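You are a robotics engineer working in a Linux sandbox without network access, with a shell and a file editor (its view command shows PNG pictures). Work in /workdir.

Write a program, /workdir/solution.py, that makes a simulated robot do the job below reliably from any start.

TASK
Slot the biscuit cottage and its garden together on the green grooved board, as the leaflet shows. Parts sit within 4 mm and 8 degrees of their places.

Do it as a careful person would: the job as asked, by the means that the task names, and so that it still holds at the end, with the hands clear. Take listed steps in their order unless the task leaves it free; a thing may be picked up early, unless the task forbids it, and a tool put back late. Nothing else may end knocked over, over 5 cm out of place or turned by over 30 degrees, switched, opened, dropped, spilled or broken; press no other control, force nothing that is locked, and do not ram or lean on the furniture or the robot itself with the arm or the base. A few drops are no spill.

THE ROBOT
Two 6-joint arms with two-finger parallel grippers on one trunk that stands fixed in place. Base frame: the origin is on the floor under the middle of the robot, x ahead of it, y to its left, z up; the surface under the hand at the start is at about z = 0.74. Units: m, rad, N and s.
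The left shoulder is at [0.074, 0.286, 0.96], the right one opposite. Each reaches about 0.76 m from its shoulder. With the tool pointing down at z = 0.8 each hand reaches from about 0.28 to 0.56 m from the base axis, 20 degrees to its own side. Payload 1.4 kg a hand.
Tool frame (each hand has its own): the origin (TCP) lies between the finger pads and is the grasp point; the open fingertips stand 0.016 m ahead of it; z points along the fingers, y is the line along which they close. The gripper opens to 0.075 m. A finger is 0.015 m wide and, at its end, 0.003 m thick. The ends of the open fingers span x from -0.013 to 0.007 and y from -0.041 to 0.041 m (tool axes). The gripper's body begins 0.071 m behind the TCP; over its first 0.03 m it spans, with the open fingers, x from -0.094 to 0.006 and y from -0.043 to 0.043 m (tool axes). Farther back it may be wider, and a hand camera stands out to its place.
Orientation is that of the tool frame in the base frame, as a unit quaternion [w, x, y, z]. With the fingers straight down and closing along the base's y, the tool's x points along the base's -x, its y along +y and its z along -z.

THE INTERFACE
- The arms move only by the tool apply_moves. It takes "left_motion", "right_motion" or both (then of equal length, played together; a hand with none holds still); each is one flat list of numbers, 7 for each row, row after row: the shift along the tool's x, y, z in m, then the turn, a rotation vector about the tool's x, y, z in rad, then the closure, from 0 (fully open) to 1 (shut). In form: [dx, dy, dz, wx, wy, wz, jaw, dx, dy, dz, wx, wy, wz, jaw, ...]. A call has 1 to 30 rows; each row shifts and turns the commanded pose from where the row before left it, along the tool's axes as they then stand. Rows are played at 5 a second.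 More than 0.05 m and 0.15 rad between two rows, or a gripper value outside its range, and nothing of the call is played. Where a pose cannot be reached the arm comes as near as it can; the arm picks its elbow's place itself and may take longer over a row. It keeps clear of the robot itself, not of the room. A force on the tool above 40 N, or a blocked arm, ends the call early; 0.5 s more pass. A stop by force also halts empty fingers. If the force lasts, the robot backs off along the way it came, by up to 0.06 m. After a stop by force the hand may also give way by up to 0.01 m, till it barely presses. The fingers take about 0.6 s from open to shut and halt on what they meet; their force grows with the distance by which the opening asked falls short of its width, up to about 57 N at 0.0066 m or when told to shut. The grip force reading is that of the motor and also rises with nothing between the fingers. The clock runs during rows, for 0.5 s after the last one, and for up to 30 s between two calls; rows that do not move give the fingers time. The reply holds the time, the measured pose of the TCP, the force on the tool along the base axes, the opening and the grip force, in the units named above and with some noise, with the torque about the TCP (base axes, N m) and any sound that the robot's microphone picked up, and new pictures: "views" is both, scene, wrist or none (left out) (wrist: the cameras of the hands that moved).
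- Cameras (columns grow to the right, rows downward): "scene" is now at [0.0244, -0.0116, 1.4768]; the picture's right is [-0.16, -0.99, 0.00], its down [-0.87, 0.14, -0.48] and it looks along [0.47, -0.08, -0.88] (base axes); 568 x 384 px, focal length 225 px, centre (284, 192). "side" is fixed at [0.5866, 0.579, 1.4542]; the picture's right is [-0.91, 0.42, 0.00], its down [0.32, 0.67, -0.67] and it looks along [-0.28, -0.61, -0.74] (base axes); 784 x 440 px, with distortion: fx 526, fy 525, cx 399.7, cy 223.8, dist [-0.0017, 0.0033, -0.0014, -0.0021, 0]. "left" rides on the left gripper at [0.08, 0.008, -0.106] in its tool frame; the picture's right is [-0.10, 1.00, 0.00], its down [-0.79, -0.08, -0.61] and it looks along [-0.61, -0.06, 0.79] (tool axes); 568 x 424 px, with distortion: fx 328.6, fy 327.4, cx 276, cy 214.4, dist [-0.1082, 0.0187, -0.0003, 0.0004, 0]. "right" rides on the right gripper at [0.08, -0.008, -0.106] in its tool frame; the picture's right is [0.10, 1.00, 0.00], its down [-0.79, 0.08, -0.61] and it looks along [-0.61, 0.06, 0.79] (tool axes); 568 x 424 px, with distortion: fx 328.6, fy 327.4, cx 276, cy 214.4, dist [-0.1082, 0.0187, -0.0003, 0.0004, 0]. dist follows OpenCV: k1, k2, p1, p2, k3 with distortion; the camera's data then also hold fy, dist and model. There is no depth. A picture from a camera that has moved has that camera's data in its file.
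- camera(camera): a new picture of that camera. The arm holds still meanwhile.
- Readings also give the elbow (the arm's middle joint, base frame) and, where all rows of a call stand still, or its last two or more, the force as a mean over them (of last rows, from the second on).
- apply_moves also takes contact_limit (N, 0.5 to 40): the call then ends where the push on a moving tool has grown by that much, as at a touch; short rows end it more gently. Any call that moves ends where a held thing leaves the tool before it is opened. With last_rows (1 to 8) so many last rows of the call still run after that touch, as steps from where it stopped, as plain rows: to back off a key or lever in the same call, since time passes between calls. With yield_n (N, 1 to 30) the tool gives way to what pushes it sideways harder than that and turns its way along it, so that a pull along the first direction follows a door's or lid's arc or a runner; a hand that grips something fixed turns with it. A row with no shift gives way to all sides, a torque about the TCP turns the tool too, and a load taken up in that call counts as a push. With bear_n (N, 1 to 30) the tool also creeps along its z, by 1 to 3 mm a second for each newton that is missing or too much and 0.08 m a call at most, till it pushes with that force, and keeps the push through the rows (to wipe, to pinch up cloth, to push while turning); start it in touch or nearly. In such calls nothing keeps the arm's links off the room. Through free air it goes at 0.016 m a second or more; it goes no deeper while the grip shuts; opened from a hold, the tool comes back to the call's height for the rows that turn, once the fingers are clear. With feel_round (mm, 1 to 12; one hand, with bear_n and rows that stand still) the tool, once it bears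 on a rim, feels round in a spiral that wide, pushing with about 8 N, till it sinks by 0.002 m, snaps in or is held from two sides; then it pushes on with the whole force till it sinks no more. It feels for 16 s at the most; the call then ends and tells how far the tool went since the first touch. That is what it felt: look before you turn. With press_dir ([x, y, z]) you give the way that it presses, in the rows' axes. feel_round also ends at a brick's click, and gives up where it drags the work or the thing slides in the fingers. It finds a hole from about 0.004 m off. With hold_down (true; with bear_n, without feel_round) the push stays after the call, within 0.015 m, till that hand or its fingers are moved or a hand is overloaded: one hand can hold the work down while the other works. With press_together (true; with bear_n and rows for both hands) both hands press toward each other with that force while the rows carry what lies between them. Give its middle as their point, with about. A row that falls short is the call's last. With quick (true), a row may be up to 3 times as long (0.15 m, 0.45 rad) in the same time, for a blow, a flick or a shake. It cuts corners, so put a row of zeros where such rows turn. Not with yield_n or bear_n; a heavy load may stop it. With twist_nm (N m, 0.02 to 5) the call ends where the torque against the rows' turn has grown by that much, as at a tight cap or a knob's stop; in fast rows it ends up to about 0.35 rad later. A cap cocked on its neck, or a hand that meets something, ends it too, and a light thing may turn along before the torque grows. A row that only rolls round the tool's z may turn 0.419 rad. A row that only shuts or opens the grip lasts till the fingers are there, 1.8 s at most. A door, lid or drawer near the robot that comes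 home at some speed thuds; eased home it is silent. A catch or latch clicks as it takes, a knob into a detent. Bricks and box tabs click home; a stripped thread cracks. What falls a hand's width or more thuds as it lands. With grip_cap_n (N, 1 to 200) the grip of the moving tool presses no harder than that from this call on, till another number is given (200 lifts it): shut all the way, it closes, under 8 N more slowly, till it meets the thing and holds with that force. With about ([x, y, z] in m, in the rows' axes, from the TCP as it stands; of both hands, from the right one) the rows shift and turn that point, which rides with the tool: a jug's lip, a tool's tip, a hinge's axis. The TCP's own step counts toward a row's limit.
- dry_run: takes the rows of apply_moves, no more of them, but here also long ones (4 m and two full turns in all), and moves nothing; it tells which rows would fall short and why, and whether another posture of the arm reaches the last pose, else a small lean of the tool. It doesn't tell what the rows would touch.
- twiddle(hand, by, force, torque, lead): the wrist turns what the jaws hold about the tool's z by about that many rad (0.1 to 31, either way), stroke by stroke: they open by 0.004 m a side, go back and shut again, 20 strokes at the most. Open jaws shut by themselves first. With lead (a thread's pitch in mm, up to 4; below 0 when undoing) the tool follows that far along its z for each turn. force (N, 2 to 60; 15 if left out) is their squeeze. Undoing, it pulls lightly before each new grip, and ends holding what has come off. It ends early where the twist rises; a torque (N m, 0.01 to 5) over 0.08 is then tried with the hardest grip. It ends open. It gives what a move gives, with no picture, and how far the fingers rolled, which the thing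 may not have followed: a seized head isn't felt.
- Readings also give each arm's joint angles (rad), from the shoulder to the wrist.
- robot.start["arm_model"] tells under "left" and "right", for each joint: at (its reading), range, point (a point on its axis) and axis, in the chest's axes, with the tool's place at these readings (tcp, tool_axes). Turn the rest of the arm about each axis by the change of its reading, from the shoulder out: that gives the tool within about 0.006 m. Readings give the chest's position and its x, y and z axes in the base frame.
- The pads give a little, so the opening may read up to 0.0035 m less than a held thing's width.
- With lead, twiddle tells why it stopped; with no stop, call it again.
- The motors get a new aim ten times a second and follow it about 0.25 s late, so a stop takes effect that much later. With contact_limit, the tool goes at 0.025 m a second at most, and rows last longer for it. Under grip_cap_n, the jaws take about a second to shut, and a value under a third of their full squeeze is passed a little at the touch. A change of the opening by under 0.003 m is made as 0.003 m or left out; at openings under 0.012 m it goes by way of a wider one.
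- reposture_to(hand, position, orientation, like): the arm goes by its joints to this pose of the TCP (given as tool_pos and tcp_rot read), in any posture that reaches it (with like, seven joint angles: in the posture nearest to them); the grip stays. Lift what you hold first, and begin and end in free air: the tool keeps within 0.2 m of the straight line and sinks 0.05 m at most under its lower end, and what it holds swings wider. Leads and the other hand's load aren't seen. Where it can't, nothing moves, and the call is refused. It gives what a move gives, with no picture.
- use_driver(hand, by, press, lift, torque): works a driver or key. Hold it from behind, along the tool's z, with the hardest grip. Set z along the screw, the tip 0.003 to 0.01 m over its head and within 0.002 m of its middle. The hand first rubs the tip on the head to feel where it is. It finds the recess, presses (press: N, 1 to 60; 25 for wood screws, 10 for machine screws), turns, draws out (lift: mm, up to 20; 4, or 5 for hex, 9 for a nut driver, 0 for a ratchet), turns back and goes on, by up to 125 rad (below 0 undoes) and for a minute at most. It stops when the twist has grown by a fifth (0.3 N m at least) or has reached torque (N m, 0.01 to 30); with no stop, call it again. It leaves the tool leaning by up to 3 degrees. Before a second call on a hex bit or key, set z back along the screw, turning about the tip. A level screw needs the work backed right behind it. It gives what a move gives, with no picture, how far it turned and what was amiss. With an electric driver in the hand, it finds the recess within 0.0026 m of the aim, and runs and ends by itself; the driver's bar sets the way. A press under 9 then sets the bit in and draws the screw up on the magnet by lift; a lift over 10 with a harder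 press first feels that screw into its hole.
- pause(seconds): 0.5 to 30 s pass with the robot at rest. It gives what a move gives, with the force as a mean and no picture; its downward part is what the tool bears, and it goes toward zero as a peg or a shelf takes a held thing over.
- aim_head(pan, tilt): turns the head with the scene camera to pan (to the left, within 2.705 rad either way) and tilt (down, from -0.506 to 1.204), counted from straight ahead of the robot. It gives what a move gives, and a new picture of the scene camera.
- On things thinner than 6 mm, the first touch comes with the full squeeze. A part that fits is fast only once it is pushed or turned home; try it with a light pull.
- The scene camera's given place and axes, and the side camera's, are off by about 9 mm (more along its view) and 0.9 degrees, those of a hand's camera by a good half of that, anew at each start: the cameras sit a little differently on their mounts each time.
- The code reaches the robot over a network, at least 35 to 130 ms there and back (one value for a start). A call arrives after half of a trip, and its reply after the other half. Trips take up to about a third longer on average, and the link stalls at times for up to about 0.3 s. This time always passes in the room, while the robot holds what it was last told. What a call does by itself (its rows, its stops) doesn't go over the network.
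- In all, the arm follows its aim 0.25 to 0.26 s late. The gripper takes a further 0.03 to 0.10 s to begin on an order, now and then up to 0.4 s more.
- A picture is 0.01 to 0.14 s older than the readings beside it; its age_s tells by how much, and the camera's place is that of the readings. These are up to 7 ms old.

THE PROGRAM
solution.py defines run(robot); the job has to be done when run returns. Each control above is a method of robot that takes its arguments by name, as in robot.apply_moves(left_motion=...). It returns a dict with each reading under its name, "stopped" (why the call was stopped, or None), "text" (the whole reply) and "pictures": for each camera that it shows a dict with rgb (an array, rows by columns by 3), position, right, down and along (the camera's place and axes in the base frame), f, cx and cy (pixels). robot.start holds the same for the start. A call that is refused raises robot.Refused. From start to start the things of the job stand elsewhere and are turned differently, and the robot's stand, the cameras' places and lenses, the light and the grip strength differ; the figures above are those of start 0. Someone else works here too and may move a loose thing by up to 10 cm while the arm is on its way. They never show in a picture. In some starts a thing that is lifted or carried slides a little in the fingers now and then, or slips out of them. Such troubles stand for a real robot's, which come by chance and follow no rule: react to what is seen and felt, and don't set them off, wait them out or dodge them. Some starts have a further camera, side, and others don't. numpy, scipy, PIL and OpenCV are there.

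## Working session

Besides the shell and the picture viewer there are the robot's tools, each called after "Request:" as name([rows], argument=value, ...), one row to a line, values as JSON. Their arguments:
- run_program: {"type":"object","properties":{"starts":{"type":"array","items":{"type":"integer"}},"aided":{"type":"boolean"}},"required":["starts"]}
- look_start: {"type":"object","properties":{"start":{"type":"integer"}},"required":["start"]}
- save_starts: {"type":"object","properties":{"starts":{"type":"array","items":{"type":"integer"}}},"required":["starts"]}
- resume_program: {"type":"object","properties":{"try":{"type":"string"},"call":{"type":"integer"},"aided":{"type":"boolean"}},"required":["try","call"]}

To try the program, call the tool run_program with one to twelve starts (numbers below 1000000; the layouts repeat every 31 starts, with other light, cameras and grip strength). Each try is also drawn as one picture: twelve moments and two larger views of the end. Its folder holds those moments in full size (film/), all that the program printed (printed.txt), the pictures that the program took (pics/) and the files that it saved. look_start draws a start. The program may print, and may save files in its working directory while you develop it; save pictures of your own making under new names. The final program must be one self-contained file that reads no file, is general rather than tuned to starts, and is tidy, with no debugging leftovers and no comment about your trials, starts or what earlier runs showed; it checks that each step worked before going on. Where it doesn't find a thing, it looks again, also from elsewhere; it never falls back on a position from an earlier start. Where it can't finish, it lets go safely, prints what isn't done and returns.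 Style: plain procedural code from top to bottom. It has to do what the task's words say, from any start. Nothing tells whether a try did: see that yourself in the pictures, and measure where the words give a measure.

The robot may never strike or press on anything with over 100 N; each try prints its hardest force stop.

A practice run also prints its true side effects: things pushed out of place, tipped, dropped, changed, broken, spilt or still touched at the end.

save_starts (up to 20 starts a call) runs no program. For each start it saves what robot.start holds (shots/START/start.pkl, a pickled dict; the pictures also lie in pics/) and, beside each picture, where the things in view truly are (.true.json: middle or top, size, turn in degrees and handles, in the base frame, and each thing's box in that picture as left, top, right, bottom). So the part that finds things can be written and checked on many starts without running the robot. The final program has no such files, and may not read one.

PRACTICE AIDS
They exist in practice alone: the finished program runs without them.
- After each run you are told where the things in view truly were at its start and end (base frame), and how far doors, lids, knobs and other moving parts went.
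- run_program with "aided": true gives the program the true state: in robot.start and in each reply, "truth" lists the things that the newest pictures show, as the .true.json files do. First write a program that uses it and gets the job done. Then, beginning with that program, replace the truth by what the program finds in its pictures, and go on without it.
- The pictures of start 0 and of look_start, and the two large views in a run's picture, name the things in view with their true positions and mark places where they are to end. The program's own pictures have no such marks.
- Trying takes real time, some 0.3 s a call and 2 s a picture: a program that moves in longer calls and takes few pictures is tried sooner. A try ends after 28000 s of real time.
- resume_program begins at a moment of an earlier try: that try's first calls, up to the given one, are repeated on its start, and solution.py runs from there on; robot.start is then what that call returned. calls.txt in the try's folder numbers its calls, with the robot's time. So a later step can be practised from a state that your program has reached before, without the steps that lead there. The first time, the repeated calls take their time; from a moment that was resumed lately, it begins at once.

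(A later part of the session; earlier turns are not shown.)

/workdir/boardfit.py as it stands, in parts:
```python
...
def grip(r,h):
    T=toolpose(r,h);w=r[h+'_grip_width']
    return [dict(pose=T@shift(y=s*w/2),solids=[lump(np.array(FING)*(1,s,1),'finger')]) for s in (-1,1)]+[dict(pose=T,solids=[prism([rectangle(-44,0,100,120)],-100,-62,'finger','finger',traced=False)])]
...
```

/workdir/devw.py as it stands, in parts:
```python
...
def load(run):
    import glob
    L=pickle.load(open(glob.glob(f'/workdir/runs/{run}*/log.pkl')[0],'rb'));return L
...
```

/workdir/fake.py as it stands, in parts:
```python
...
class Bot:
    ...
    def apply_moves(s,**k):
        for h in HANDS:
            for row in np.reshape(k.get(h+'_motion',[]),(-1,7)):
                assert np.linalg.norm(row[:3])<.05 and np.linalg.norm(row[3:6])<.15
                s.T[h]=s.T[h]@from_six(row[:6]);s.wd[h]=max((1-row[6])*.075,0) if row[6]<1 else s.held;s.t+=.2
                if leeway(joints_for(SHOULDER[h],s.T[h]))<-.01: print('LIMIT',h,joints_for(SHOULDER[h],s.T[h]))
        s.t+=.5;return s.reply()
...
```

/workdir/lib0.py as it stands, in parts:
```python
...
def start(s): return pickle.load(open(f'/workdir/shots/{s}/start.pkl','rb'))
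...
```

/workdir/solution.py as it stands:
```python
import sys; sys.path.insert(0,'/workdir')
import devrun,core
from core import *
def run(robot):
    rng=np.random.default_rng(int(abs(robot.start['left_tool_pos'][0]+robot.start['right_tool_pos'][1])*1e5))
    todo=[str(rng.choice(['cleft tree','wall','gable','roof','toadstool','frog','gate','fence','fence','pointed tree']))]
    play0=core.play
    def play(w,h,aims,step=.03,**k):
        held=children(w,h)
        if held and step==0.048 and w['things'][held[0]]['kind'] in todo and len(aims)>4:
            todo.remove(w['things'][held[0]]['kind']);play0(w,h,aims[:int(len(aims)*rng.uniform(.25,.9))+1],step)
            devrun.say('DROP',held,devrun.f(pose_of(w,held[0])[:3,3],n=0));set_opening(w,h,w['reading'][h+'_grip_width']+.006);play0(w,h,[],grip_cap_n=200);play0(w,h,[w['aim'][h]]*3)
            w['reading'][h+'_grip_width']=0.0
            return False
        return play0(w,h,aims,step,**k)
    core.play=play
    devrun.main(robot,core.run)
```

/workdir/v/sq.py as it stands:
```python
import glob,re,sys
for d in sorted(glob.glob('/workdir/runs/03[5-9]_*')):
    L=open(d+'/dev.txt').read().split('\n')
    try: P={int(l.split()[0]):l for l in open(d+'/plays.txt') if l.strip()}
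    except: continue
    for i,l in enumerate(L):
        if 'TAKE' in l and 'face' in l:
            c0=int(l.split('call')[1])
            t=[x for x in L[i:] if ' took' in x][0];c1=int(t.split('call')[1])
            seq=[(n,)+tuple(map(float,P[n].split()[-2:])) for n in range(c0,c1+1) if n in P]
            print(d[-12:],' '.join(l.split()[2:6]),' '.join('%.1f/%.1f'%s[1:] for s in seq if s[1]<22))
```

```bash
cd /workdir && sed -i "s/    L=open(d+'\/dev.txt').read().split('\\\\n')/    import os\n    if not os.path.exists(d+'\/dev.txt'): continue\n    L=open(d+'\/dev.txt').read().split('\\\\n')/" v/sq.py && python3 v/sq.py | tail -6; for r in 013_start7 014_start7 015_start7 016_start7 038_start0; do echo == $r; cat runs/$r/solution.py | head -40 | cut -c1-200; cat runs/$r/printed.txt | head -50 | cut -c1-200; done
```

```text
039_start100 fence 4 right face-42 14.2/0.1 7.9/5.7 7.9/6.0 7.9/6.0
/039_start94 fence 1 right face-49 13.9/0.1 6.8/0.0 13.9/0.0 6.4/3.5 14.3/0.0 4.6/41.4 4.6/41.4
/039_start94 fence 4 right face-42 13.6/0.1 6.6/0.0 14.5/0.0 6.8/0.0 13.9/0.1 6.4/3.2 14.3/0.1 6.8/0.0 13.9/0.0 4.6/47.4 4.2/44.7
/039_start98 gate 5 right face+0 13.7/0.1 6.7/0.1 13.7/0.1 7.4/0.3 14.4/0.0 7.0/0.0 14.1/0.0 4.7/40.8 4.6/38.9 4.4/39.4
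/039_start98 fence 4 right face+0 14.4/0.1 8.2/6.4 8.0/4.9 8.0/4.6
/039_start98 fence 4 left face+0 14.3/0.1 7.8/6.8 7.8/7.1
== 013_start7
def run(robot):
    print(robot.start['text'][:900])
t: 173.3
left_tool_pos: [0.3154, 0.0884, 0.8344]
left_tcp_rot: [-0.228, -0.288, 0.92, -0.139]
left_force: [1.5, 0.8, 0.3]
left_wrist_torque: [0.03, 0.01, -0.03]
left_grip_width: 0.0751
left_gripper_force: 0.0
left_joint angles: [0.353, 0.634, 0.0, 1.792, 0.929, 1.068, 0.904]
left_elbow: [0.225, 0.2391, 1.1729]
right_tool_pos: [0.5433, -0.0958, 0.821]
right_tcp_rot: [-0.316, 0.677, 0.634, 0.202]
right_force: [0.5, -0.6, 8.0]
right_wrist_torque: [-0.11, 0.11, 0.01]
right_grip_width: 0.0257
right_gripper_force: 0.6
right_joint angles: [0.117, 1.196, 0.0, 0.906, 1.105, 0.805, 1.726]
right_elbow: [0.324, -0.2692, 1.057]
right joints allow a turn about the tool's z of: [0.175, -0.698]
chest position: [-0.0, -0.0001, 0.96]
chest axes: [[1.0, 0.0, 0.0002], [0.0, 1.0, 0.0], [-0.0002, 0.0, 1.0]]
head pan, tilt: [-0.002, 1.049]
== 014_start7
def run(robot):
    print(robot.start['text'][:900])
t: 117.8
left_tool_pos: [0.3156, 0.0887, 0.8338]
left_tcp_rot: [-0.229, -0.288, 0.919, -0.139]
left_force: [2.3, 0.7, 0.1]
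left_mean force: [1.79, -0.18, -0.61]
left_wrist_torque: [0.02, 0.0, -0.01]
left_grip_width: 0.0751
left_gripper_force: 0.1
left_joint angles: [0.351, 0.637, 0.0, 1.791, 0.93, 1.07, 0.904]
left_elbow: [0.2261, 0.2391, 1.172]
right_tool_pos: [0.5867, -0.3548, 0.8077]
right_tcp_rot: [0.214, -0.062, 0.975, 0.013]
right_force: [-8.0, 0.8, 2.8]
right_mean force: [-3.17, 0.14, 0.44]
right_wrist_torque: [-0.07, -0.14, 0.0]
right_grip_width: 0.0409
right_gripper_force: 23.6
right_joint angles: [-0.117, 0.916, 0.0, 1.199, 0.606, 1.471, -0.223]
right_elbow: [0.2879, -0.327, 1.1211]
right joints allow a turn about the tool's z of: [2.269, -1.745]
chest position: [0.0001, -0.0001, 0.96]
chest axes: [[1.0, 0.0, 0.0], [0.0, 1.0, 0.0], [0.0, 0.0, 1.0]]
head pan, tilt: [-0.002, 1.04
== 015_start7
def run(robot):
    r=robot.apply_moves(right_motion=[0,0,0,0,0,0,1]*2,grip_cap_n=12)
    print(r['right_grip_width'],r['right_gripper_force'],[l for l in r['text'].split('\n') if 'sound' in l])
    r=robot.apply_moves(right_motion=[0.0023,0,-0.0044,0,0,0,1]*6)
    print(r['right_grip_width'],r['right_gripper_force'],[l for l in r['text'].split('\n') if 'sound' in l])
0.0427 10.1 []
0.0425 9.5 []
== 016_start7
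def run(robot):
    r=robot.apply_moves(right_motion=[0,0,0,0,0,0,1]*2,grip_cap_n=18)
    print(r['right_grip_width'],r['right_gripper_force'],[l for l in r['text'].split('\n') if 'sound' in l])
    r=robot.apply_moves(right_motion=[-0.0023,0,-0.0044,0,0,0,1]*6)
    print(r['right_grip_width'],r['right_gripper_force'],[l for l in r['text'].split('\n') if 'sound' in l])
0.0425 14.9 []
0.0425 14.9 []
== 038_start0
import sys; sys.path.insert(0,'/workdir')
from core import *
import pickle
BOX=np.array([(-1,-.45,.797),(.168,.45,.854)])
def run(robot):
    rng=np.random.default_rng(1);out=[]
    while len(out)<500:
        h=HANDS[len(out)%2]
        T=shift(rng.uniform(.18,.33),rng.uniform(-.25,.25),rng.uniform(.75,.88))@turn(*rng.normal(0,.4,2))@turn(z=rng.uniform(-3.2,3.2))@DOWN
        q=joints_for(SHOULDER[h],T)
        if leeway(q)<.1: continue
        op=rng.choice([.002,.04,.075]);s=skin_of(arm_bodies(SHOULDER[h],q,op));d=np.linalg.norm(s-np.clip(s,*BOX),axis=1)
        if d.min()>.03 or (d==0).sum()>25: continue
        A=shift(.06,0,.08)@T
        if leeway(joints_for(SHOULDER[h],A))<.05: continue
        S=read_pose(robot.start,h)
        rows=[[*to_six(inv(a)@b),1-op/.075] for a,b in ((S,A),(A,T))]
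        r=robot.dry_run(**{h+'_motion':np.ravel(rows).tolist()})
        out.append((h,q,op,d.min(),r['text']))
    pickle.dump(out,open('dry.pkl','wb'))
    for o in out[:6]: print(o[3],o[4][:300])
0.02545395318786947 every row is in reach
0.0 right hand would fall short: row 1, 2 (row 1: the arm would meet the other arm; short by 0.229 m and 1.955 rad; no clear posture reaches the last pose from here)
0.029803324166675242 every row is in reach
0.0 right hand would fall short: row 1, 2 (row 1: the arm would meet the other arm; short by 0.034 m and 0.14 rad; no clear posture reaches the last pose from here; it does with the tool turned by [0.
0.0033100167370997136 every row is in reach
0.0 right hand would fall short: row 1, 2 (row 1: the arm would meet the other arm; short by 0.095 m and 0.297 rad; no clear posture reaches the last pose from here; it does with the tool turned by [0
```

```bash
cd /workdir && ./pl.sh 037_start87 64 80 | awk '{print $1,$2,$3,$4,$(NF-1),$NF}'; ./pl.sh 035_start43 67 80 | awk '{print $1,$2,$3,$4,$(NF-1),$NF}'; sed -n 68,76p runs/037_start87/calls.txt | cut -c1-200; grep -n "FULL_OPENING" src/d_arm.py src/c_shapes.py src/b_solids.py | head -3
```

```text
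65 r t 172.6 24.0 0.1
67 r t 174.0 24.0 0.0
68 r t 176.0 24.0 0.0
69 r t 176.9 24.0 0.1
70 r t 178.5 24.0 0.0
71 r t 180.1 13.8 0.1
72 r t 182.2 7.4 0.1
73 r t 183.7 14.4 0.1
74 r t 185.1 7.0 1.2
75 r t 186.7 13.8 0.0
76 r t 188.2 6.7 4.4
77 r t 189.8 6.7 4.6
78 r t 190.9 6.7 4.4
79 r t 196.2 6.7 5.1
80 l t 202.8 74.9 0.0
69 l t 190.8 24.5 0.1
71 l t 192.4 24.5 0.0
72 l t 194.4 24.5 0.1
73 l t 195.7 24.5 0.1
74 l t 197.3 14.3 0.0
75 l t 198.8 7.8 5.4
76 l t 200.4 7.8 5.3
77 l t 201.7 7.8 5.5
78 r t 208.5 51.0 0.0
80 l t 218.9 7.8 4.8
68 176.0 s apply_moves
69 176.9 s apply_moves
70 178.5 s apply_moves
71 180.1 s apply_moves
72 182.2 s apply_moves
73 183.7 s apply_moves
74 185.1 s apply_moves
75 186.7 s apply_moves
76 188.2 s apply_moves
src/d_arm.py:9:FULL_OPENING, FINGERTIP = 0.075, 0.015
```

```bash
cd /workdir && cat > solution.py <<'E'
import numpy as np
def run(robot):
    t=[robot.start['t']]
    def go(h,ops,**k):
        r=robot.apply_moves(**{h+'_motion':[x for o in ops for x in (0,0,0,0,0,0,1-o/75)]},**k)
        d=r['t']-t[0];t[0]=r['t']
        return '%.1f/%.1f(%.1f)'%(r[h+'_grip_width']*1e3,r[h+'_gripper_force'],d)
    for a,b in ((24,7),(14,7),(11,7),(18,7),(40,7),(24,10)):
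        print('free',a,b,' '.join(go('left',[a]*2) [:4]+'>'+go('left',[b]*3,grip_cap_n=200) for _ in range(8)))
    print('part 24',' '.join(go('right',[24]*2)[:4]+'>'+go('right',[7]*3,grip_cap_n=200) for _ in range(14)))
E
```

```text
(no output)
```

Request:
resume_program(try="037_start87", call=70)

```text
start 87: the program ran to its end; ended at 339 s after 124 calls; force stops 0; side effects: cot wall2 is still touched; picture: runs/040_start87/film.png
truly, at the start (base frame, m): grooved board middle [0.437, -0.092, 0.747], turned 178.0 degrees; wall biscuit middle [0.544, 0.163, 0.778], turned -98.0 degrees; wall biscuit middle [0.503, 0.168, 0.778], turned -98.0 degrees; gable biscuit middle [0.628, 0.152, 0.807], turned -98.0 degrees; gable biscuit middle [0.586, 0.157, 0.807], turned -98.0 degrees; cleft tree biscuit middle [0.577, -0.371, 0.784], turned -86.0 degrees; pointed tree biscuit middle [0.616, -0.277, 0.793], turned -86.0 degrees; frog biscuit middle [0.571, -0.279, 0.775], turned -86.0 degrees; toadstool biscuit middle [0.532, -0.374, 0.772], turned -86.0 degrees; fence biscuit middle [0.487, -0.377, 0.767], turned -86.0 degrees; fence biscuit middle [0.481, -0.285, 0.767], turned -86.0 degrees; fence biscuit middle [0.442, -0.38, 0.767], turned -86.0 degrees; fence biscuit middle [0.436, -0.288, 0.767], turned -86.0 degrees; gate biscuit middle [0.526, -0.282, 0.771], turned -86.0 degrees; roof biscuit middle [0.407, 0.155, 0.744], turned -85.0 degrees; roof biscuit middle [0.319, 0.158, 0.744], turned -87.0 degrees
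truly, at the end (base frame, m): grooved board middle [0.437, -0.092, 0.747], turned 178.0 degrees; wall biscuit middle [0.541, 0.163, 0.778], turned -98.0 degrees; wall biscuit middle [0.499, 0.168, 0.778], turned -98.0 degrees; gable biscuit middle [0.624, 0.151, 0.807], turned -98.0 degrees; gable biscuit middle [0.582, 0.157, 0.807], turned -98.0 degrees; cleft tree biscuit middle [0.354, -0.145, 0.781], turned -1.0 degrees; pointed tree biscuit middle [0.616, -0.277, 0.793], turned -86.0 degrees; frog biscuit middle [0.571, -0.279, 0.775], turned -86.0 degrees; toadstool biscuit middle [0.532, -0.374, 0.772], turned -86.0 degrees; fence biscuit middle [0.487, -0.377, 0.767], turned -86.0 degrees; fence biscuit middle [0.481, -0.285, 0.767], turned -86.0 degrees; fence biscuit middle [0.442, -0.38, 0.767], turned -86.0 degrees; fence biscuit middle [0.436, -0.288, 0.767], turned -86.0 degrees; gate biscuit middle [0.526, -0.282, 0.771], turned -86.0 degrees; roof biscuit middle [0.407, 0.155, 0.744], turned -85.0 degrees; roof biscuit middle [0.319, 0.158, 0.744], turned -87.0 degrees
free 24 7 24.3>6.4/0.1(1.3) 24.3>7.0/0.1(1.4) 24.0>7.7/0.1(1.4) 23.7>7.4/0.0(1.3) 24.6>7.0/0.1(1.4) 24.0>8.0/0.1(1.3) 24.0>7.7/0.0(1.4) 23.7>7.4/0.0(1.4)
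free 14 7 14.4>6.7/0.1(1.3) 13.8>7.7/0.0(1.4) 13.4>7.0/0.0(1.2) 14.1>6.4/0.1(1.4) 14.4>6.7/0.1(1.4) 13.8>7.7/0.0(1.4) 13.4>7.0/0.1(1.2) 14.1>6.4/0.0(1.3)
free 11 7 11.5>7.0/0.0(1.2) 10.9>7.7/0.1(1.6) 10.9>6.4/0.0(1.1) 10.6>6.1/0.0(1.2) 10.9>7.0/0.0(1.6) 10.9>7.0/0.1(1.5) 10.9>8.0/0.1(1.2) 10.9>7.4/0.0(1.7)
free 18 7 18.2>6.7/0.2(1.5) 17.9>7.7/0.0(1.3) 17.6>7.4/0.2(1.4) 18.2>6.7/0.0(1.6) 17.9>7.7/0.1(1.4) 17.6>7.0/0.0(1.4) 18.2>6.4/0.1(1.3) 18.2>6.7/0.1(1.3)
free 40 7 39.7>7.4/0.1(1.4) 40.3>6.7/0.0(1.8) 39.7>7.4/0.0(1.3) 40.3>6.7/0.1(1.4) 39.7>7.4/0.0(1.3) 40.3>6.7/0.0(1.4) 39.7>7.0/0.0(1.4) 40.3>6.4/0.1(1.4)
free 24 10 24.3>10.2/0.1(1.4) 24.3>10.2/0.0(1.4) 24.3>10.2/0.1(1.3) 24.3>10.2/0.0(1.4) 24.3>10.2/0.0(1.4) 24.3>10.2/0.1(1.3) 24.3>10.2/0.0(1.4) 24.3>10.2/0.1(1.4)
part 24 24.0>7.4/0.6(1.5) 24.3>7.0/0.1(1.4) 24.0>7.7/0.1(1.3) 23.7>7.7/0.1(1.4) 23.7>7.4/0.0(1.4) 24.3>7.0/1.3(1.3) 24.0>7.7/0.1(1.3) 23.7>7.7/0.0(1.4) 23.7>7.0/0.1(6.0) 24.0>6.7/3.0(1.3) 23.7>7.7/0.1(1.4) 23.7>7.0/0.0(1.4) 24.3>6.7/1.9(1.3) 23.7>7.7/0.0(1.4)
```

```bash
cd /workdir && cat > v/hd.py <<'E'
import numpy as np
def mk(robot):
    t=[robot.start['t']]
    def go(h,ops,**k):
        r=robot.apply_moves(**{h+'_motion':[x for o in ops for x in (0,0,0,0,0,0,1-o/75)]},**k)
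        d=r['t']-t[0];t[0]=r['t']
        return '%.1f/%.1f(%.1f)'%(r[h+'_grip_width']*1e3,r[h+'_gripper_force'],d)
    return go
E
cat > solution.py <<'E'
import sys; sys.path.insert(0,'/workdir/v')
from hd import *
def run(robot):
    go=mk(robot)
    for cap in (3,6):
        print('cap',cap,' '.join(go('right',[24]*2)[:4]+'>'+go('right',[0]*3,grip_cap_n=cap)+go('right',[0]*3) for _ in range(5)))
E
```

```text
(no output)
```

Request:
resume_program(try="037_start87", call=70)

```text
start 87: the program ran to its end; ended at 229 s after 30 calls; force stops 0; side effects: cot wall2 is still touched; picture: runs/041_start87/film.png
truly, at the start (base frame, m): grooved board middle [0.437, -0.092, 0.747], turned 178.0 degrees; wall biscuit middle [0.544, 0.163, 0.778], turned -98.0 degrees; wall biscuit middle [0.503, 0.168, 0.778], turned -98.0 degrees; gable biscuit middle [0.628, 0.152, 0.807], turned -98.0 degrees; gable biscuit middle [0.586, 0.157, 0.807], turned -98.0 degrees; cleft tree biscuit middle [0.577, -0.371, 0.784], turned -86.0 degrees; pointed tree biscuit middle [0.616, -0.277, 0.793], turned -86.0 degrees; frog biscuit middle [0.571, -0.279, 0.775], turned -86.0 degrees; toadstool biscuit middle [0.532, -0.374, 0.772], turned -86.0 degrees; fence biscuit middle [0.487, -0.377, 0.767], turned -86.0 degrees; fence biscuit middle [0.481, -0.285, 0.767], turned -86.0 degrees; fence biscuit middle [0.442, -0.38, 0.767], turned -86.0 degrees; fence biscuit middle [0.436, -0.288, 0.767], turned -86.0 degrees; gate biscuit middle [0.526, -0.282, 0.771], turned -86.0 degrees; roof biscuit middle [0.407, 0.155, 0.744], turned -85.0 degrees; roof biscuit middle [0.319, 0.158, 0.744], turned -87.0 degrees
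truly, at the end (base frame, m): grooved board middle [0.437, -0.092, 0.747], turned 178.0 degrees; wall biscuit middle [0.541, 0.163, 0.778], turned -98.0 degrees; wall biscuit middle [0.499, 0.169, 0.778], turned -98.0 degrees; gable biscuit middle [0.624, 0.151, 0.807], turned -98.0 degrees; gable biscuit middle [0.582, 0.157, 0.807], turned -98.0 degrees; cleft tree biscuit middle [0.354, -0.145, 0.781], turned -1.0 degrees; pointed tree biscuit middle [0.616, -0.277, 0.793], turned -86.0 degrees; frog biscuit middle [0.571, -0.279, 0.775], turned -86.0 degrees; toadstool biscuit middle [0.532, -0.374, 0.772], turned -86.0 degrees; fence biscuit middle [0.487, -0.377, 0.767], turned -86.0 degrees; fence biscuit middle [0.481, -0.285, 0.767], turned -86.0 degrees; fence biscuit middle [0.442, -0.38, 0.767], turned -86.0 degrees; fence biscuit middle [0.436, -0.288, 0.767], turned -86.0 degrees; gate biscuit middle [0.526, -0.282, 0.771], turned -86.0 degrees; roof biscuit middle [0.407, 0.155, 0.744], turned -85.0 degrees; roof biscuit middle [0.319, 0.158, 0.744], turned -87.0 degrees
cap 3 24.0>6.1/5.9(2.7)6.1/6.2(1.2) 24.0>5.8/7.0(2.3)5.8/6.9(1.2) 23.7>5.4/5.4(2.6)5.4/5.5(1.2) 24.3>5.4/6.4(2.4)5.4/6.3(1.1) 24.3>5.4/6.8(2.7)5.4/6.7(1.1)
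cap 6 24.3>5.4/8.2(2.4)5.4/8.2(1.2) 24.3>5.4/8.6(2.8)5.4/8.4(1.2) 24.3>5.4/8.2(2.8)5.4/8.1(1.2) 24.3>5.4/8.2(2.9)5.4/8.3(1.1) 24.3>5.4/8.1(2.8)5.4/7.8(1.2)
```

```bash
cd /workdir && cat > solution.py <<'E'
import numpy as np,pickle
def run(robot):
    t=[robot.start['t']];D=[]
    def go(ops,dz=0,h='left',**k):
        r=robot.apply_moves(**{h+'_motion':[x for o in ops for x in (0,0,dz,0,0,0,1-o/75)]},**k)
        d=r['t']-t[0];t[0]=r['t'];D.append((ops,dz,r[h+'_grip_width']*1e3,r[h+'_gripper_force'],d))
        return r
    s=1
    for a in np.r_[10:30:.5,30:76:3]:
        for b in (7,):
            go([a]*2);go([b]);go([b])
            go([a]*2);s=-s;go([b],s*.001);go([b],0)
    for b in np.arange(3,13,.25):
        for _ in range(3): go([24]*2);go([b]*2)
    pickle.dump(D,open('grip.pkl','wb'))
E
```

```text
(no output)
```

Request:
resume_program(try="037_start87", call=70)

```text
start 87: the program ran to its end; ended at 800 s after 576 calls; force stops 0; side effects: none; picture: runs/042_start87/film.png
truly, at the start (base frame, m): grooved board middle [0.437, -0.092, 0.747], turned 178.0 degrees; wall biscuit middle [0.544, 0.163, 0.778], turned -98.0 degrees; wall biscuit middle [0.503, 0.168, 0.778], turned -98.0 degrees; gable biscuit middle [0.628, 0.152, 0.807], turned -98.0 degrees; gable biscuit middle [0.586, 0.157, 0.807], turned -98.0 degrees; cleft tree biscuit middle [0.577, -0.371, 0.784], turned -86.0 degrees; pointed tree biscuit middle [0.616, -0.277, 0.793], turned -86.0 degrees; frog biscuit middle [0.571, -0.279, 0.775], turned -86.0 degrees; toadstool biscuit middle [0.532, -0.374, 0.772], turned -86.0 degrees; fence biscuit middle [0.487, -0.377, 0.767], turned -86.0 degrees; fence biscuit middle [0.481, -0.285, 0.767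], turned -86.0 degrees; fence biscuit middle [0.442, -0.38, 0.767], turned -86.0 degrees; fence biscuit middle [0.436, -0.288, 0.767], turned -86.0 degrees; gate biscuit middle [0.526, -0.282, 0.771], turned -86.0 degrees; roof biscuit middle [0.407, 0.155, 0.744], turned -85.0 degrees; roof biscuit middle [0.319, 0.158, 0.744], turned -87.0 degrees
truly, at the end (base frame, m): grooved board middle [0.437, -0.092, 0.747], turned 178.0 degrees; wall biscuit middle [0.544, 0.163, 0.778], turned -98.0 degrees; wall biscuit middle [0.503, 0.168, 0.778], turned -98.0 degrees; gable biscuit middle [0.628, 0.152, 0.807], turned -98.0 degrees; gable biscuit middle [0.586, 0.157, 0.807], turned -98.0 degrees; cleft tree biscuit middle [0.354, -0.145, 0.781], turned -1.0 degrees; pointed tree biscuit middle [0.616, -0.277, 0.793], turned -86.0 degrees; frog biscuit middle [0.571, -0.279, 0.775], turned -86.0 degrees; toadstool biscuit middle [0.532, -0.374, 0.772], turned -86.0 degrees; fence biscuit middle [0.487, -0.377, 0.767], turned -86.0 degrees; fence biscuit middle [0.481, -0.285, 0.767], turned -86.0 degrees; fence biscuit middle [0.442, -0.38, 0.767], turned -86.0 degrees; fence biscuit middle [0.436, -0.288, 0.767], turned -86.0 degrees; gate biscuit middle [0.526, -0.282, 0.771], turned -86.0 degrees; roof biscuit middle [0.407, 0.155, 0.744], turned -85.0 degrees; roof biscuit middle [0.319, 0.158, 0.744], turned -87.0 degrees
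```

```bash
cd /workdir && python3 - <<'E'
import pickle,glob
D=pickle.load(open(glob.glob('runs/042*/grip.pkl')[0],'rb'))
i=0
while i<56*6:
    r=D[i:i+6];print('%.1f'%r[0][0][0],'| %.1f > %.1f (%.2f) %.1f | %.1f > %.1f/%.1f (%.2f) %.1f'%(r[0][2],r[1][2],r[1][4],r[2][2],r[3][2],r[4][2],r[4][3],r[4][4],r[5][2]));i+=6
print(' ; '.join('%.2f: '%D[j+1][0][0]+' '.join('%.1f'%(D[k+1][2]) for k in (j,j+2,j+4)) for j in range(i,len(D),6)))
E
```

```text
10.0 | 10.2 > 7.4 (1.20) 7.4 | 10.2 > 6.7/0.0 (1.30) 6.7
10.5 | 10.9 > 7.7 (1.30) 7.7 | 10.6 > 7.0/0.1 (1.30) 7.0
11.0 | 11.2 > 6.1 (1.00) 6.1 | 11.2 > 6.4/0.0 (0.80) 6.4
11.5 | 11.5 > 7.0 (0.80) 7.0 | 11.8 > 7.7/0.1 (1.20) 7.7
12.0 | 11.8 > 7.7 (0.90) 7.7 | 11.5 > 7.0/0.1 (0.80) 7.0
12.5 | 12.2 > 6.4 (1.00) 6.4 | 12.5 > 6.7/0.0 (1.20) 6.7
13.0 | 12.8 > 7.4 (0.80) 7.4 | 13.4 > 7.0/0.1 (0.80) 7.0
13.5 | 13.8 > 7.7 (1.00) 7.7 | 13.8 > 7.7/0.1 (1.30) 7.7
14.0 | 13.4 > 7.0 (1.00) 7.0 | 14.1 > 6.4/0.2 (1.30) 6.4
14.5 | 14.4 > 7.0 (0.90) 7.0 | 14.1 > 6.1/0.1 (1.30) 6.1
15.0 | 15.0 > 6.1 (0.90) 6.1 | 15.0 > 8.0/0.1 (1.20) 8.0
15.5 | 16.0 > 8.0 (1.00) 8.0 | 16.0 > 8.0/0.1 (1.30) 8.0
16.0 | 16.0 > 7.7 (0.80) 7.7 | 15.7 > 7.4/0.1 (0.80) 7.4
16.5 | 16.3 > 6.7 (0.80) 6.7 | 16.6 > 7.7/0.0 (1.20) 7.7
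17.0 | 16.6 > 7.4 (0.90) 7.4 | 17.3 > 6.7/0.0 (1.30) 6.7
17.5 | 17.6 > 7.4 (1.00) 7.4 | 17.6 > 7.0/0.1 (1.30) 7.0
18.0 | 17.9 > 8.0 (1.00) 8.0 | 17.9 > 8.0/0.0 (1.30) 8.0
18.5 | 18.9 > 7.7 (1.00) 7.7 | 18.9 > 7.7/0.2 (0.80) 7.7
19.0 | 18.6 > 7.4 (0.80) 7.4 | 19.5 > 6.7/0.0 (1.30) 6.7
19.5 | 19.8 > 7.4 (1.00) 7.4 | 19.5 > 6.7/0.0 (1.40) 6.7
20.0 | 19.8 > 7.7 (0.90) 7.7 | 19.8 > 7.4/0.0 (1.20) 7.4
20.5 | 20.5 > 6.7 (1.00) 6.7 | 20.8 > 7.4/0.0 (1.30) 7.4
21.0 | 20.5 > 7.0 (1.00) 7.0 | 21.1 > 6.1/0.1 (1.30) 6.1
21.5 | 22.1 > 6.1 (1.00) 6.1 | 21.1 > 6.1/0.0 (1.30) 6.1
22.0 | 22.1 > 6.1 (0.90) 6.1 | 22.1 > 6.4/0.0 (0.80) 6.4
22.5 | 22.4 > 6.7 (1.20) 6.7 | 22.7 > 7.4/0.1 (0.80) 7.4
23.0 | 23.4 > 6.4 (1.00) 6.4 | 23.4 > 7.0/0.0 (0.80) 7.0
23.5 | 23.0 > 6.1 (1.00) 6.1 | 23.0 > 6.1/0.1 (1.20) 6.1
24.0 | 24.3 > 6.4 (1.00) 6.4 | 24.3 > 6.7/0.1 (0.80) 6.7
24.5 | 24.6 > 7.0 (0.90) 7.0 | 24.3 > 6.4/0.0 (1.30) 6.4
25.0 | 25.3 > 6.7 (1.00) 6.7 | 25.0 > 7.7/0.0 (1.30) 7.7
25.5 | 25.6 > 7.4 (1.00) 7.4 | 25.3 > 6.4/0.1 (0.80) 6.4
26.0 | 26.6 > 7.0 (1.00) 7.0 | 25.9 > 6.1/0.1 (1.30) 6.1
26.5 | 25.9 > 6.1 (1.10) 6.1 | 26.2 > 6.1/0.1 (1.30) 6.1
27.0 | 27.2 > 6.4 (1.00) 6.4 | 27.5 > 6.7/0.0 (1.20) 6.7
27.5 | 27.8 > 7.7 (1.00) 7.7 | 27.5 > 7.0/0.0 (0.80) 7.0
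28.0 | 28.2 > 6.4 (1.00) 6.4 | 28.5 > 6.7/0.1 (1.30) 6.7
28.5 | 28.8 > 7.4 (0.90) 7.4 | 28.5 > 7.0/0.1 (0.80) 7.0
29.0 | 28.8 > 7.7 (0.90) 7.7 | 28.8 > 7.4/0.0 (1.30) 7.4
29.5 | 29.4 > 7.0 (1.00) 7.0 | 29.8 > 7.7/0.2 (1.30) 7.7
30.0 | 29.8 > 7.7 (1.00) 7.7 | 29.4 > 7.0/0.1 (1.30) 7.0
33.0 | 33.3 > 6.4 (1.00) 6.4 | 33.3 > 7.0/0.1 (0.80) 7.0
36.0 | 35.8 > 7.7 (1.00) 7.7 | 35.8 > 7.4/0.1 (1.30) 7.4
39.0 | 39.4 > 7.0 (1.00) 7.0 | 39.0 > 7.7/0.0 (1.30) 7.7
42.0 | 41.6 > 7.4 (1.00) 7.4 | 42.2 > 6.7/0.1 (0.80) 6.7
45.0 | 44.8 > 7.7 (1.00) 7.7 | 44.8 > 7.4/0.1 (1.20) 7.4
48.0 | 47.4 > 6.7 (1.00) 6.7 | 48.3 > 6.4/0.1 (1.30) 6.4
51.0 | 50.6 > 6.4 (1.50) 6.4 | 51.2 > 7.0/0.0 (1.30) 7.0
54.0 | 53.8 > 7.0 (1.20) 7.0 | 53.8 > 6.4/0.0 (1.30) 6.4
57.0 | 57.0 > 6.1 (1.20) 6.1 | 57.3 > 7.4/0.0 (1.20) 7.4
60.0 | 59.5 > 8.0 (1.00) 8.0 | 59.5 > 8.0/0.1 (0.70) 8.0
63.0 | 63.4 > 6.1 (1.20) 6.1 | 62.7 > 6.1/0.0 (1.20) 6.1
66.0 | 65.9 > 7.0 (1.20) 7.0 | 65.9 > 6.7/0.1 (1.30) 6.7
69.0 | 69.1 > 7.7 (1.20) 7.7 | 68.8 > 7.0/0.1 (1.30) 7.0
72.0 | 72.6 > 7.0 (1.20) 7.0 | 71.7 > 7.0/0.2 (0.80) 7.0
75.0 | 74.9 > 8.3 (1.20) 8.3 | 74.9 > 6.1/0.0 (1.30) 6.1
3.00: 2.2 2.6 2.9 ; 3.25: 3.8 3.5 3.2 ; 3.50: 4.5 2.9 3.8 ; 3.75: 3.5 3.2 4.2 ; 4.00: 4.5 4.8 3.5 ; 4.25: 5.1 3.8 3.8 ; 4.50: 3.8 3.8 3.8 ; 4.75: 3.8 4.2 4.2 ; 5.00: 4.2 4.8 5.4 ; 5.25: 4.8 5.8 5.1 ; 5.50: 6.4 4.8 5.4 ; 5.75: 5.1 6.1 5.8 ; 6.00: 5.8 5.8 5.4 ; 6.25: 6.7 7.0 6.4 ; 6.50: 6.7 5.8 7.4 ; 6.75: 6.4 7.0 6.1 ; 7.00: 6.1 6.4 6.7 ; 7.25: 7.4 6.4 7.0 ; 7.50: 8.0 8.0 8.0 ; 7.75: 8.0 8.3 8.6 ; 8.00: 9.0 7.7 7.7 ; 8.25: 7.4 8.6 7.4 ; 8.50: 8.6 9.0 8.3 ; 8.75: 8.6 9.3 8.3 ; 9.00: 8.6 9.3 8.6 ; 9.25: 9.3 9.0 9.9 ; 9.50: 9.6 9.0 10.2 ; 9.75: 10.2 10.2 10.2 ; 10.00: 10.2 10.2 10.2 ; 10.25: 10.2 10.2 10.2 ; 10.50: 10.2 10.2 10.2 ; 10.75: 11.2 11.2 11.2 ; 11.00: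 11.2 11.2 11.2 ; 11.25: 11.2 11.2 11.2 ; 11.50: 11.2 11.2 11.2 ; 11.75: 12.2 12.2 12.2 ; 12.00: 12.2 12.2 12.2 ; 12.25: 12.2 12.2 12.2 ; 12.50: 12.2 12.2 12.2 ; 12.75: 13.1 13.1 13.1
```

```bash
cd /workdir && cat > solution.py <<'E'
import numpy as np,pickle
def run(robot):
    t=[robot.start['t']];D=[];rng=np.random.default_rng(0)
    def go(ops,dz=0,h='left',**k):
        r=robot.apply_moves(**{h+'_motion':[x for o in ops for x in (0,0,dz,0,0,0,1-o/75)]},**k)
        d=r['t']-t[0];t[0]=r['t'];D.append((ops[0],dz,r[h+'_grip_width']*1e3,r[h+'_gripper_force'],d))
        return r
    s=1
    for i in range(450):
        go([rng.uniform(15,26)]*2);s=-s;go([rng.uniform(6,12)],s*.001)
    pickle.dump(D,open('grip.pkl','wb'))
E
```

```text
(no output)
```

Request:
resume_program(try="037_start87", call=70)

```text
start 87: the program ran to its end; ended at 1197 s after 900 calls; force stops 0; side effects: none; picture: runs/043_start87/film.png
truly, at the start (base frame, m): grooved board middle [0.437, -0.092, 0.747], turned 178.0 degrees; wall biscuit middle [0.544, 0.163, 0.778], turned -98.0 degrees; wall biscuit middle [0.503, 0.168, 0.778], turned -98.0 degrees; gable biscuit middle [0.628, 0.152, 0.807], turned -98.0 degrees; gable biscuit middle [0.586, 0.157, 0.807], turned -98.0 degrees; cleft tree biscuit middle [0.577, -0.371, 0.784], turned -86.0 degrees; pointed tree biscuit middle [0.616, -0.277, 0.793], turned -86.0 degrees; frog biscuit middle [0.571, -0.279, 0.775], turned -86.0 degrees; toadstool biscuit middle [0.532, -0.374, 0.772], turned -86.0 degrees; fence biscuit middle [0.487, -0.377, 0.767], turned -86.0 degrees; fence biscuit middle [0.481, -0.285, 0.767], turned -86.0 degrees; fence biscuit middle [0.442, -0.38, 0.767], turned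 -86.0 degrees; fence biscuit middle [0.436, -0.288, 0.767], turned -86.0 degrees; gate biscuit middle [0.526, -0.282, 0.771], turned -86.0 degrees; roof biscuit middle [0.407, 0.155, 0.744], turned -85.0 degrees; roof biscuit middle [0.319, 0.158, 0.744], turned -87.0 degrees
truly, at the end (base frame, m): grooved board middle [0.437, -0.092, 0.747], turned 178.0 degrees; wall biscuit middle [0.544, 0.163, 0.778], turned -98.0 degrees; wall biscuit middle [0.503, 0.168, 0.778], turned -98.0 degrees; gable biscuit middle [0.628, 0.152, 0.807], turned -98.0 degrees; gable biscuit middle [0.586, 0.157, 0.807], turned -98.0 degrees; cleft tree biscuit middle [0.354, -0.145, 0.781], turned -1.0 degrees; pointed tree biscuit middle [0.616, -0.277, 0.793], turned -86.0 degrees; frog biscuit middle [0.571, -0.279, 0.775], turned -86.0 degrees; toadstool biscuit middle [0.532, -0.374, 0.772], turned -86.0 degrees; fence biscuit middle [0.487, -0.377, 0.767], turned -86.0 degrees; fence biscuit middle [0.481, -0.285, 0.767], turned -86.0 degrees; fence biscuit middle [0.442, -0.38, 0.767], turned -86.0 degrees; fence biscuit middle [0.436, -0.288, 0.767], turned -86.0 degrees; gate biscuit middle [0.526, -0.282, 0.771], turned -86.0 degrees; roof biscuit middle [0.407, 0.155, 0.744], turned -85.0 degrees; roof biscuit middle [0.319, 0.158, 0.744], turned -87.0 degrees
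```

```bash
cd /workdir && cat > v/gp.py <<'E'
import pickle,glob,numpy as np,cv2
D=np.array(pickle.load(open(glob.glob('/workdir/runs/043*/grip.pkl')[0],'rb')))
A,B=D[0::2],D[1::2]
aim=A[:,2]-np.round(A[:,2]-B[:,0])
im=np.full((700,1400,3),255,np.uint8)
def P(x,y,o): return (int(o+(x-5)*85),int(680-(y-4)*70))
for o in (20,720):
    for k in range(5,14):
        cv2.line(im,P(k,4,o),P(k,13,o),(220,)*3);cv2.line(im,P(5,k,o),P(13,k,o),(220,)*3);cv2.putText(im,str(k),P(k,4,o),0,.5,(0,0,0));cv2.putText(im,str(k),P(5,k,o),0,.5,(0,0,0))
    cv2.line(im,P(5,5,o),P(13,13,o),(150,)*3)
for a,b,m in zip(A,B,aim):
    c=(0,0,255) if b[4]>1.05 else (255,0,0)
    j=np.random.uniform(-.08,.08)
    cv2.circle(im,P(b[0],b[2]+j,20),3,c,-1);cv2.circle(im,P(m+np.random.uniform(-.04,.04),b[2]+j,720),3,c,-1)
cv2.imwrite('/workdir/v/gp.png',im)
o=A[1:,2]-B[:-1,2];print(np.histogram(o-np.round(o),np.arange(-.5,.51,.1))[0], np.std(A[:,2]-A[:,0]))
E
python3 v/gp.py
```

```text
[  0   1  27  59 100 168  61  28   5   0] 0.3009794876687293
```

View /workdir/v/gp.png

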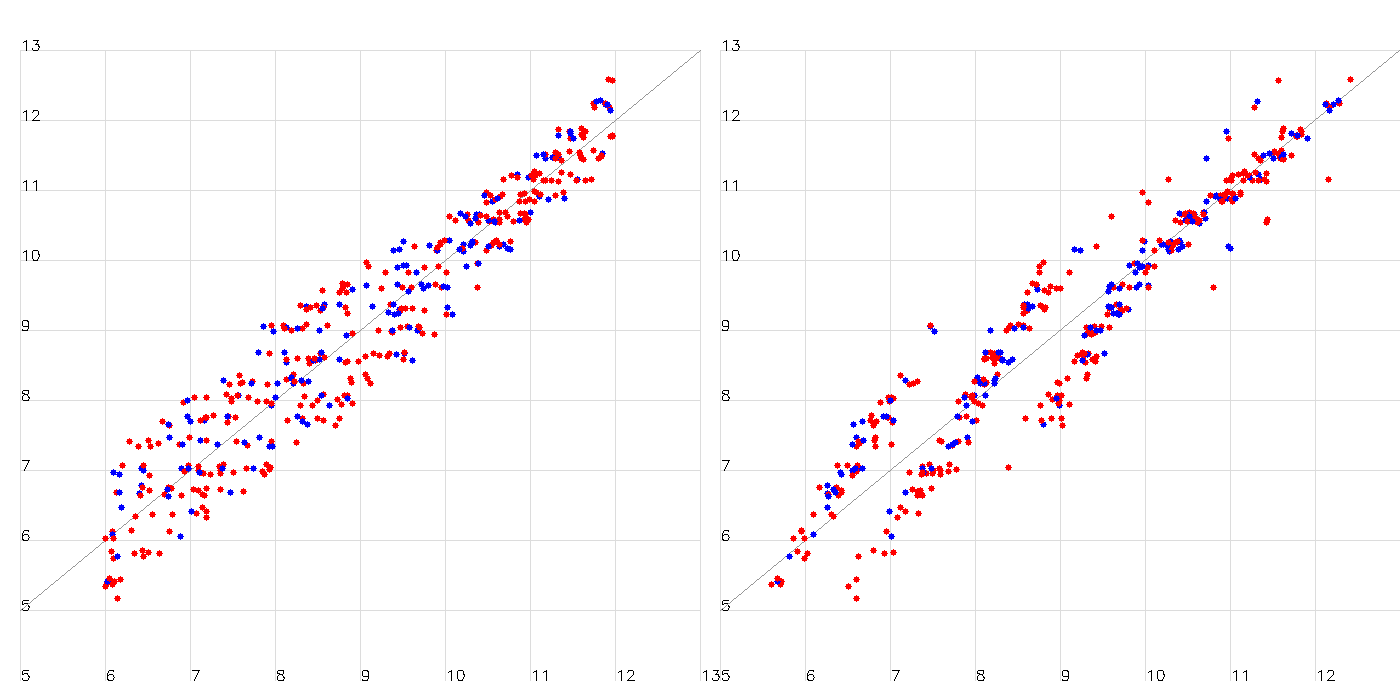

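```bash
cd /workdir && cat > solution.py <<'E'
import sys; sys.path.insert(0,'/workdir/v')
from hd import *
def run(robot):
    go=mk(robot)
    for b in (9.4,8.8,8.2,7.6,7):
        print(b,' '.join(go('right',[24]*2)[:4]+'>'+go('right',[b]*3,grip_cap_n=200)[:-5] for _ in range(10)))
E
```

```text
(no output)
```

Request:
resume_program(try="037_start87", call=70)

```text
start 87: the program ran to its end; ended at 307 s after 100 calls; force stops 0; side effects: cot wall2 is still touched; picture: runs/044_start87/film.png
truly, at the start (base frame, m): grooved board middle [0.437, -0.092, 0.747], turned 178.0 degrees; wall biscuit middle [0.544, 0.163, 0.778], turned -98.0 degrees; wall biscuit middle [0.503, 0.168, 0.778], turned -98.0 degrees; gable biscuit middle [0.628, 0.152, 0.807], turned -98.0 degrees; gable biscuit middle [0.586, 0.157, 0.807], turned -98.0 degrees; cleft tree biscuit middle [0.577, -0.371, 0.784], turned -86.0 degrees; pointed tree biscuit middle [0.616, -0.277, 0.793], turned -86.0 degrees; frog biscuit middle [0.571, -0.279, 0.775], turned -86.0 degrees; toadstool biscuit middle [0.532, -0.374, 0.772], turned -86.0 degrees; fence biscuit middle [0.487, -0.377, 0.767], turned -86.0 degrees; fence biscuit middle [0.481, -0.285, 0.767], turned -86.0 degrees; fence biscuit middle [0.442, -0.38, 0.767], turned -86.0 degrees; fence biscuit middle [0.436, -0.288, 0.767], turned -86.0 degrees; gate biscuit middle [0.526, -0.282, 0.771], turned -86.0 degrees; roof biscuit middle [0.407, 0.155, 0.744], turned -85.0 degrees; roof biscuit middle [0.319, 0.158, 0.744], turned -87.0 degrees
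truly, at the end (base frame, m): grooved board middle [0.437, -0.092, 0.747], turned 178.0 degrees; wall biscuit middle [0.54, 0.163, 0.778], turned -98.0 degrees; wall biscuit middle [0.499, 0.171, 0.778], turned -98.0 degrees; gable biscuit middle [0.623, 0.152, 0.807], turned -98.0 degrees; gable biscuit middle [0.582, 0.158, 0.807], turned -98.0 degrees; cleft tree biscuit middle [0.354, -0.145, 0.781], turned -1.0 degrees; pointed tree biscuit middle [0.616, -0.277, 0.793], turned -86.0 degrees; frog biscuit middle [0.571, -0.279, 0.775], turned -86.0 degrees; toadstool biscuit middle [0.532, -0.374, 0.772], turned -86.0 degrees; fence biscuit middle [0.487, -0.377, 0.767], turned -86.0 degrees; fence biscuit middle [0.481, -0.285, 0.767], turned -86.0 degrees; fence biscuit middle [0.442, -0.38, 0.767], turned -86.0 degrees; fence biscuit middle [0.436, -0.288, 0.767], turned -86.0 degrees; gate biscuit middle [0.526, -0.282, 0.771], turned -86.0 degrees; roof biscuit middle [0.407, 0.155, 0.744], turned -85.0 degrees; roof biscuit middle [0.319, 0.158, 0.744], turned -87.0 degrees
9.4 24.0>9.9/0.2 23.7>9.6/0.1 23.4>9.0/0.1 24.0>10.2/0.0 24.0>10.2/0.1 24.0>10.2/0.0 24.0>10.2/0.1 24.0>10.2/0.0 24.0>10.2/0.1 24.0>10.2/0.0
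8.8 24.0>8.3/0.3 24.3>9.0/0.1 24.0>9.6/0.1 23.7>9.3/0.0 24.3>9.0/0.0 23.7>9.6/0.0 23.7>9.3/0.1 24.3>8.6/0.0 23.7>9.3/0.0 24.3>8.6/0.0
8.2 23.7>9.0/0.2 24.0>8.3/0.3 24.3>9.0/0.1 23.7>8.0/2.5 24.0>8.3/0.8 24.3>8.6/0.1 23.7>9.3/0.1 24.3>8.3/1.1 24.3>9.0/0.0 23.7>8.0/2.9
7.6 24.0>7.4/0.0 24.3>7.0/1.2 24.0>8.0/0.1 24.0>8.3/0.0 24.3>8.6/0.0 23.7>7.0/0.0 24.0>8.3/0.1 24.3>8.6/0.0 23.4>7.0/0.4 24.0>8.3/0.1
7 24.3>7.0/3.0 24.0>8.0/0.1 24.0>8.0/0.1 24.0>8.0/0.0 24.0>7.7/0.0 23.7>7.7/0.0 23.7>7.4/0.1 24.3>7.0/1.8 24.0>7.0/4.3 24.0>8.0/0.1
```

```bash
cd /workdir && cat > solution.py <<'E'
import sys; sys.path.insert(0,'/workdir/v')
from hd import *
def run(robot):
    go=mk(robot)
    for a,b in ((24,5.6),(15,5.6),(24,5.0)):
        print(b,' '.join(go('right',[a]*2)[:4]+'>'+go('right',[b]*3,grip_cap_n=200) for _ in range(10)))
E
```

```text
(no output)
```

Request:
resume_program(try="037_start87", call=70)

```text
start 87: the program ran to its end; ended at 254 s after 60 calls; force stops 0; side effects: cot wall2 is still touched; picture: runs/045_start87/film.png
truly, at the start (base frame, m): grooved board middle [0.437, -0.092, 0.747], turned 178.0 degrees; wall biscuit middle [0.544, 0.163, 0.778], turned -98.0 degrees; wall biscuit middle [0.503, 0.168, 0.778], turned -98.0 degrees; gable biscuit middle [0.628, 0.152, 0.807], turned -98.0 degrees; gable biscuit middle [0.586, 0.157, 0.807], turned -98.0 degrees; cleft tree biscuit middle [0.577, -0.371, 0.784], turned -86.0 degrees; pointed tree biscuit middle [0.616, -0.277, 0.793], turned -86.0 degrees; frog biscuit middle [0.571, -0.279, 0.775], turned -86.0 degrees; toadstool biscuit middle [0.532, -0.374, 0.772], turned -86.0 degrees; fence biscuit middle [0.487, -0.377, 0.767], turned -86.0 degrees; fence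 biscuit middle [0.481, -0.285, 0.767], turned -86.0 degrees; fence biscuit middle [0.442, -0.38, 0.767], turned -86.0 degrees; fence biscuit middle [0.436, -0.288, 0.767], turned -86.0 degrees; gate biscuit middle [0.526, -0.282, 0.771], turned -86.0 degrees; roof biscuit middle [0.407, 0.155, 0.744], turned -85.0 degrees; roof biscuit middle [0.319, 0.158, 0.744], turned -87.0 degrees
truly, at the end (base frame, m): grooved board middle [0.437, -0.092, 0.747], turned 178.0 degrees; wall biscuit middle [0.541, 0.163, 0.778], turned -98.0 degrees; wall biscuit middle [0.499, 0.17, 0.778], turned -98.0 degrees; gable biscuit middle [0.624, 0.152, 0.807], turned -98.0 degrees; gable biscuit middle [0.582, 0.158, 0.807], turned -98.0 degrees; cleft tree biscuit middle [0.354, -0.145, 0.781], turned -1.0 degrees; pointed tree biscuit middle [0.616, -0.277, 0.793], turned -86.0 degrees; frog biscuit middle [0.571, -0.279, 0.775], turned -86.0 degrees; toadstool biscuit middle [0.532, -0.374, 0.772], turned -86.0 degrees; fence biscuit middle [0.487, -0.377, 0.767], turned -86.0 degrees; fence biscuit middle [0.481, -0.285, 0.767], turned -86.0 degrees; fence biscuit middle [0.442, -0.38, 0.767], turned -86.0 degrees; fence biscuit middle [0.436, -0.288, 0.767], turned -86.0 degrees; gate biscuit middle [0.526, -0.282, 0.771], turned -86.0 degrees; roof biscuit middle [0.407, 0.155, 0.744], turned -85.0 degrees; roof biscuit middle [0.319, 0.158, 0.744], turned -87.0 degrees
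5.6 24.0>7.7/9.3(1.3) 23.7>7.4/11.9(1.3) 23.4>7.7/12.5(1.4) 23.7>7.7/12.6(1.3) 23.7>7.7/12.5(1.4) 23.7>7.7/12.1(1.4) 23.7>7.7/12.8(1.3) 23.7>7.7/12.2(1.4) 23.7>7.7/12.7(1.4) 23.7>7.7/12.2(1.3)
5.6 14.7>7.7/12.2(1.4) 14.7>7.7/12.8(1.5) 14.7>7.7/12.5(1.4) 14.7>7.7/12.6(1.3) 14.7>7.7/12.6(1.3) 14.7>7.7/12.7(1.2) 14.7>7.7/12.7(1.4) 14.7>7.7/12.2(1.3) 14.7>7.7/12.6(1.2) 14.7>7.7/12.4(1.2)
5.0 23.7>5.8/35.3(1.3) 24.0>4.5/51.8(1.9) 24.3>5.1/1.4(1.4) 24.3>5.1/3.6(1.4) 24.0>5.1/4.9(1.4) 24.0>5.1/4.9(1.4) 24.0>5.1/4.4(1.3) 24.0>5.1/4.8(1.3) 24.0>5.1/5.2(1.4) 24.0>5.1/5.0(1.4)
```

```bash
cd /workdir && cat > solution.py <<'E'
import sys; sys.path.insert(0,'/workdir/v')
from hd import *
def run(robot):
    go=mk(robot);rng=np.random.default_rng(1);out=[]
    for i in range(45):
        go('right',[24]*2);go('right',[rng.uniform(9.3,9.7)]*2)
        out.append(go('right',[24]*2)[:4]+'>'+go('right',[5.8]*3,grip_cap_n=200)[:-5])
        if float(out[-1].split('>')[1].split('/')[0])<6.9: break
    print(' '.join(out))
E
```

```text
(no output)
```

Request:
resume_program(try="037_start87", call=70)

```text
start 87: the program ran to its end; ended at 193 s after 8 calls; force stops 0; side effects: cot wall2 is still touched; picture: runs/046_start87/film.png
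truly, at the start (base frame, m): grooved board middle [0.437, -0.092, 0.747], turned 178.0 degrees; wall biscuit middle [0.544, 0.163, 0.778], turned -98.0 degrees; wall biscuit middle [0.503, 0.168, 0.778], turned -98.0 degrees; gable biscuit middle [0.628, 0.152, 0.807], turned -98.0 degrees; gable biscuit middle [0.586, 0.157, 0.807], turned -98.0 degrees; cleft tree biscuit middle [0.577, -0.371, 0.784], turned -86.0 degrees; pointed tree biscuit middle [0.616, -0.277, 0.793], turned -86.0 degrees; frog biscuit middle [0.571, -0.279, 0.775], turned -86.0 degrees; toadstool biscuit middle [0.532, -0.374, 0.772], turned -86.0 degrees; fence biscuit middle [0.487, -0.377, 0.767], turned -86.0 degrees; fence biscuit middle [0.481, -0.285, 0.767], turned -86.0 degrees; fence biscuit middle [0.442, -0.38, 0.767], turned -86.0 degrees; fence biscuit middle [0.436, -0.288, 0.767], turned -86.0 degrees; gate biscuit middle [0.526, -0.282, 0.771], turned -86.0 degrees; roof biscuit middle [0.407, 0.155, 0.744], turned -85.0 degrees; roof biscuit middle [0.319, 0.158, 0.744], turned -87.0 degrees
truly, at the end (base frame, m): grooved board middle [0.437, -0.092, 0.747], turned 178.0 degrees; wall biscuit middle [0.541, 0.163, 0.778], turned -98.0 degrees; wall biscuit middle [0.5, 0.169, 0.778], turned -98.0 degrees; gable biscuit middle [0.624, 0.151, 0.807], turned -98.0 degrees; gable biscuit middle [0.582, 0.157, 0.807], turned -98.0 degrees; cleft tree biscuit middle [0.354, -0.145, 0.781], turned -1.0 degrees; pointed tree biscuit middle [0.616, -0.277, 0.793], turned -86.0 degrees; frog biscuit middle [0.571, -0.279, 0.775], turned -86.0 degrees; toadstool biscuit middle [0.532, -0.374, 0.772], turned -86.0 degrees; fence biscuit middle [0.487, -0.377, 0.767], turned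 -86.0 degrees; fence biscuit middle [0.481, -0.285, 0.767], turned -86.0 degrees; fence biscuit middle [0.442, -0.38, 0.767], turned -86.0 degrees; fence biscuit middle [0.436, -0.288, 0.767], turned -86.0 degrees; gate biscuit middle [0.526, -0.282, 0.771], turned -86.0 degrees; roof biscuit middle [0.407, 0.155, 0.744], turned -85.0 degrees; roof biscuit middle [0.319, 0.158, 0.744], turned -87.0 degrees
23.7>7.7/10.7 24.3>5.8/33.2
```

```bash
cd /workdir && cat > solution.py <<'E'
import sys; sys.path.insert(0,'/workdir/v')
from hd import *
def run(robot):
    go=mk(robot);rng=np.random.default_rng(1);out=[]
    for i in range(70):
        go('right',[24]*2);go('right',[rng.uniform(9.3,9.7)]*2)
        a=go('right',[24]*2)[:4];order=4.95+2*((float(a)-7.35)%1)
        out.append(a+'>%.1f:'%order+go('right',[order]*3,grip_cap_n=200)[:-5])
        if float(out[-1].split(':')[1].split('/')[0])<6.9: break
    print(' '.join(out))
E
```

```text
(no output)
```

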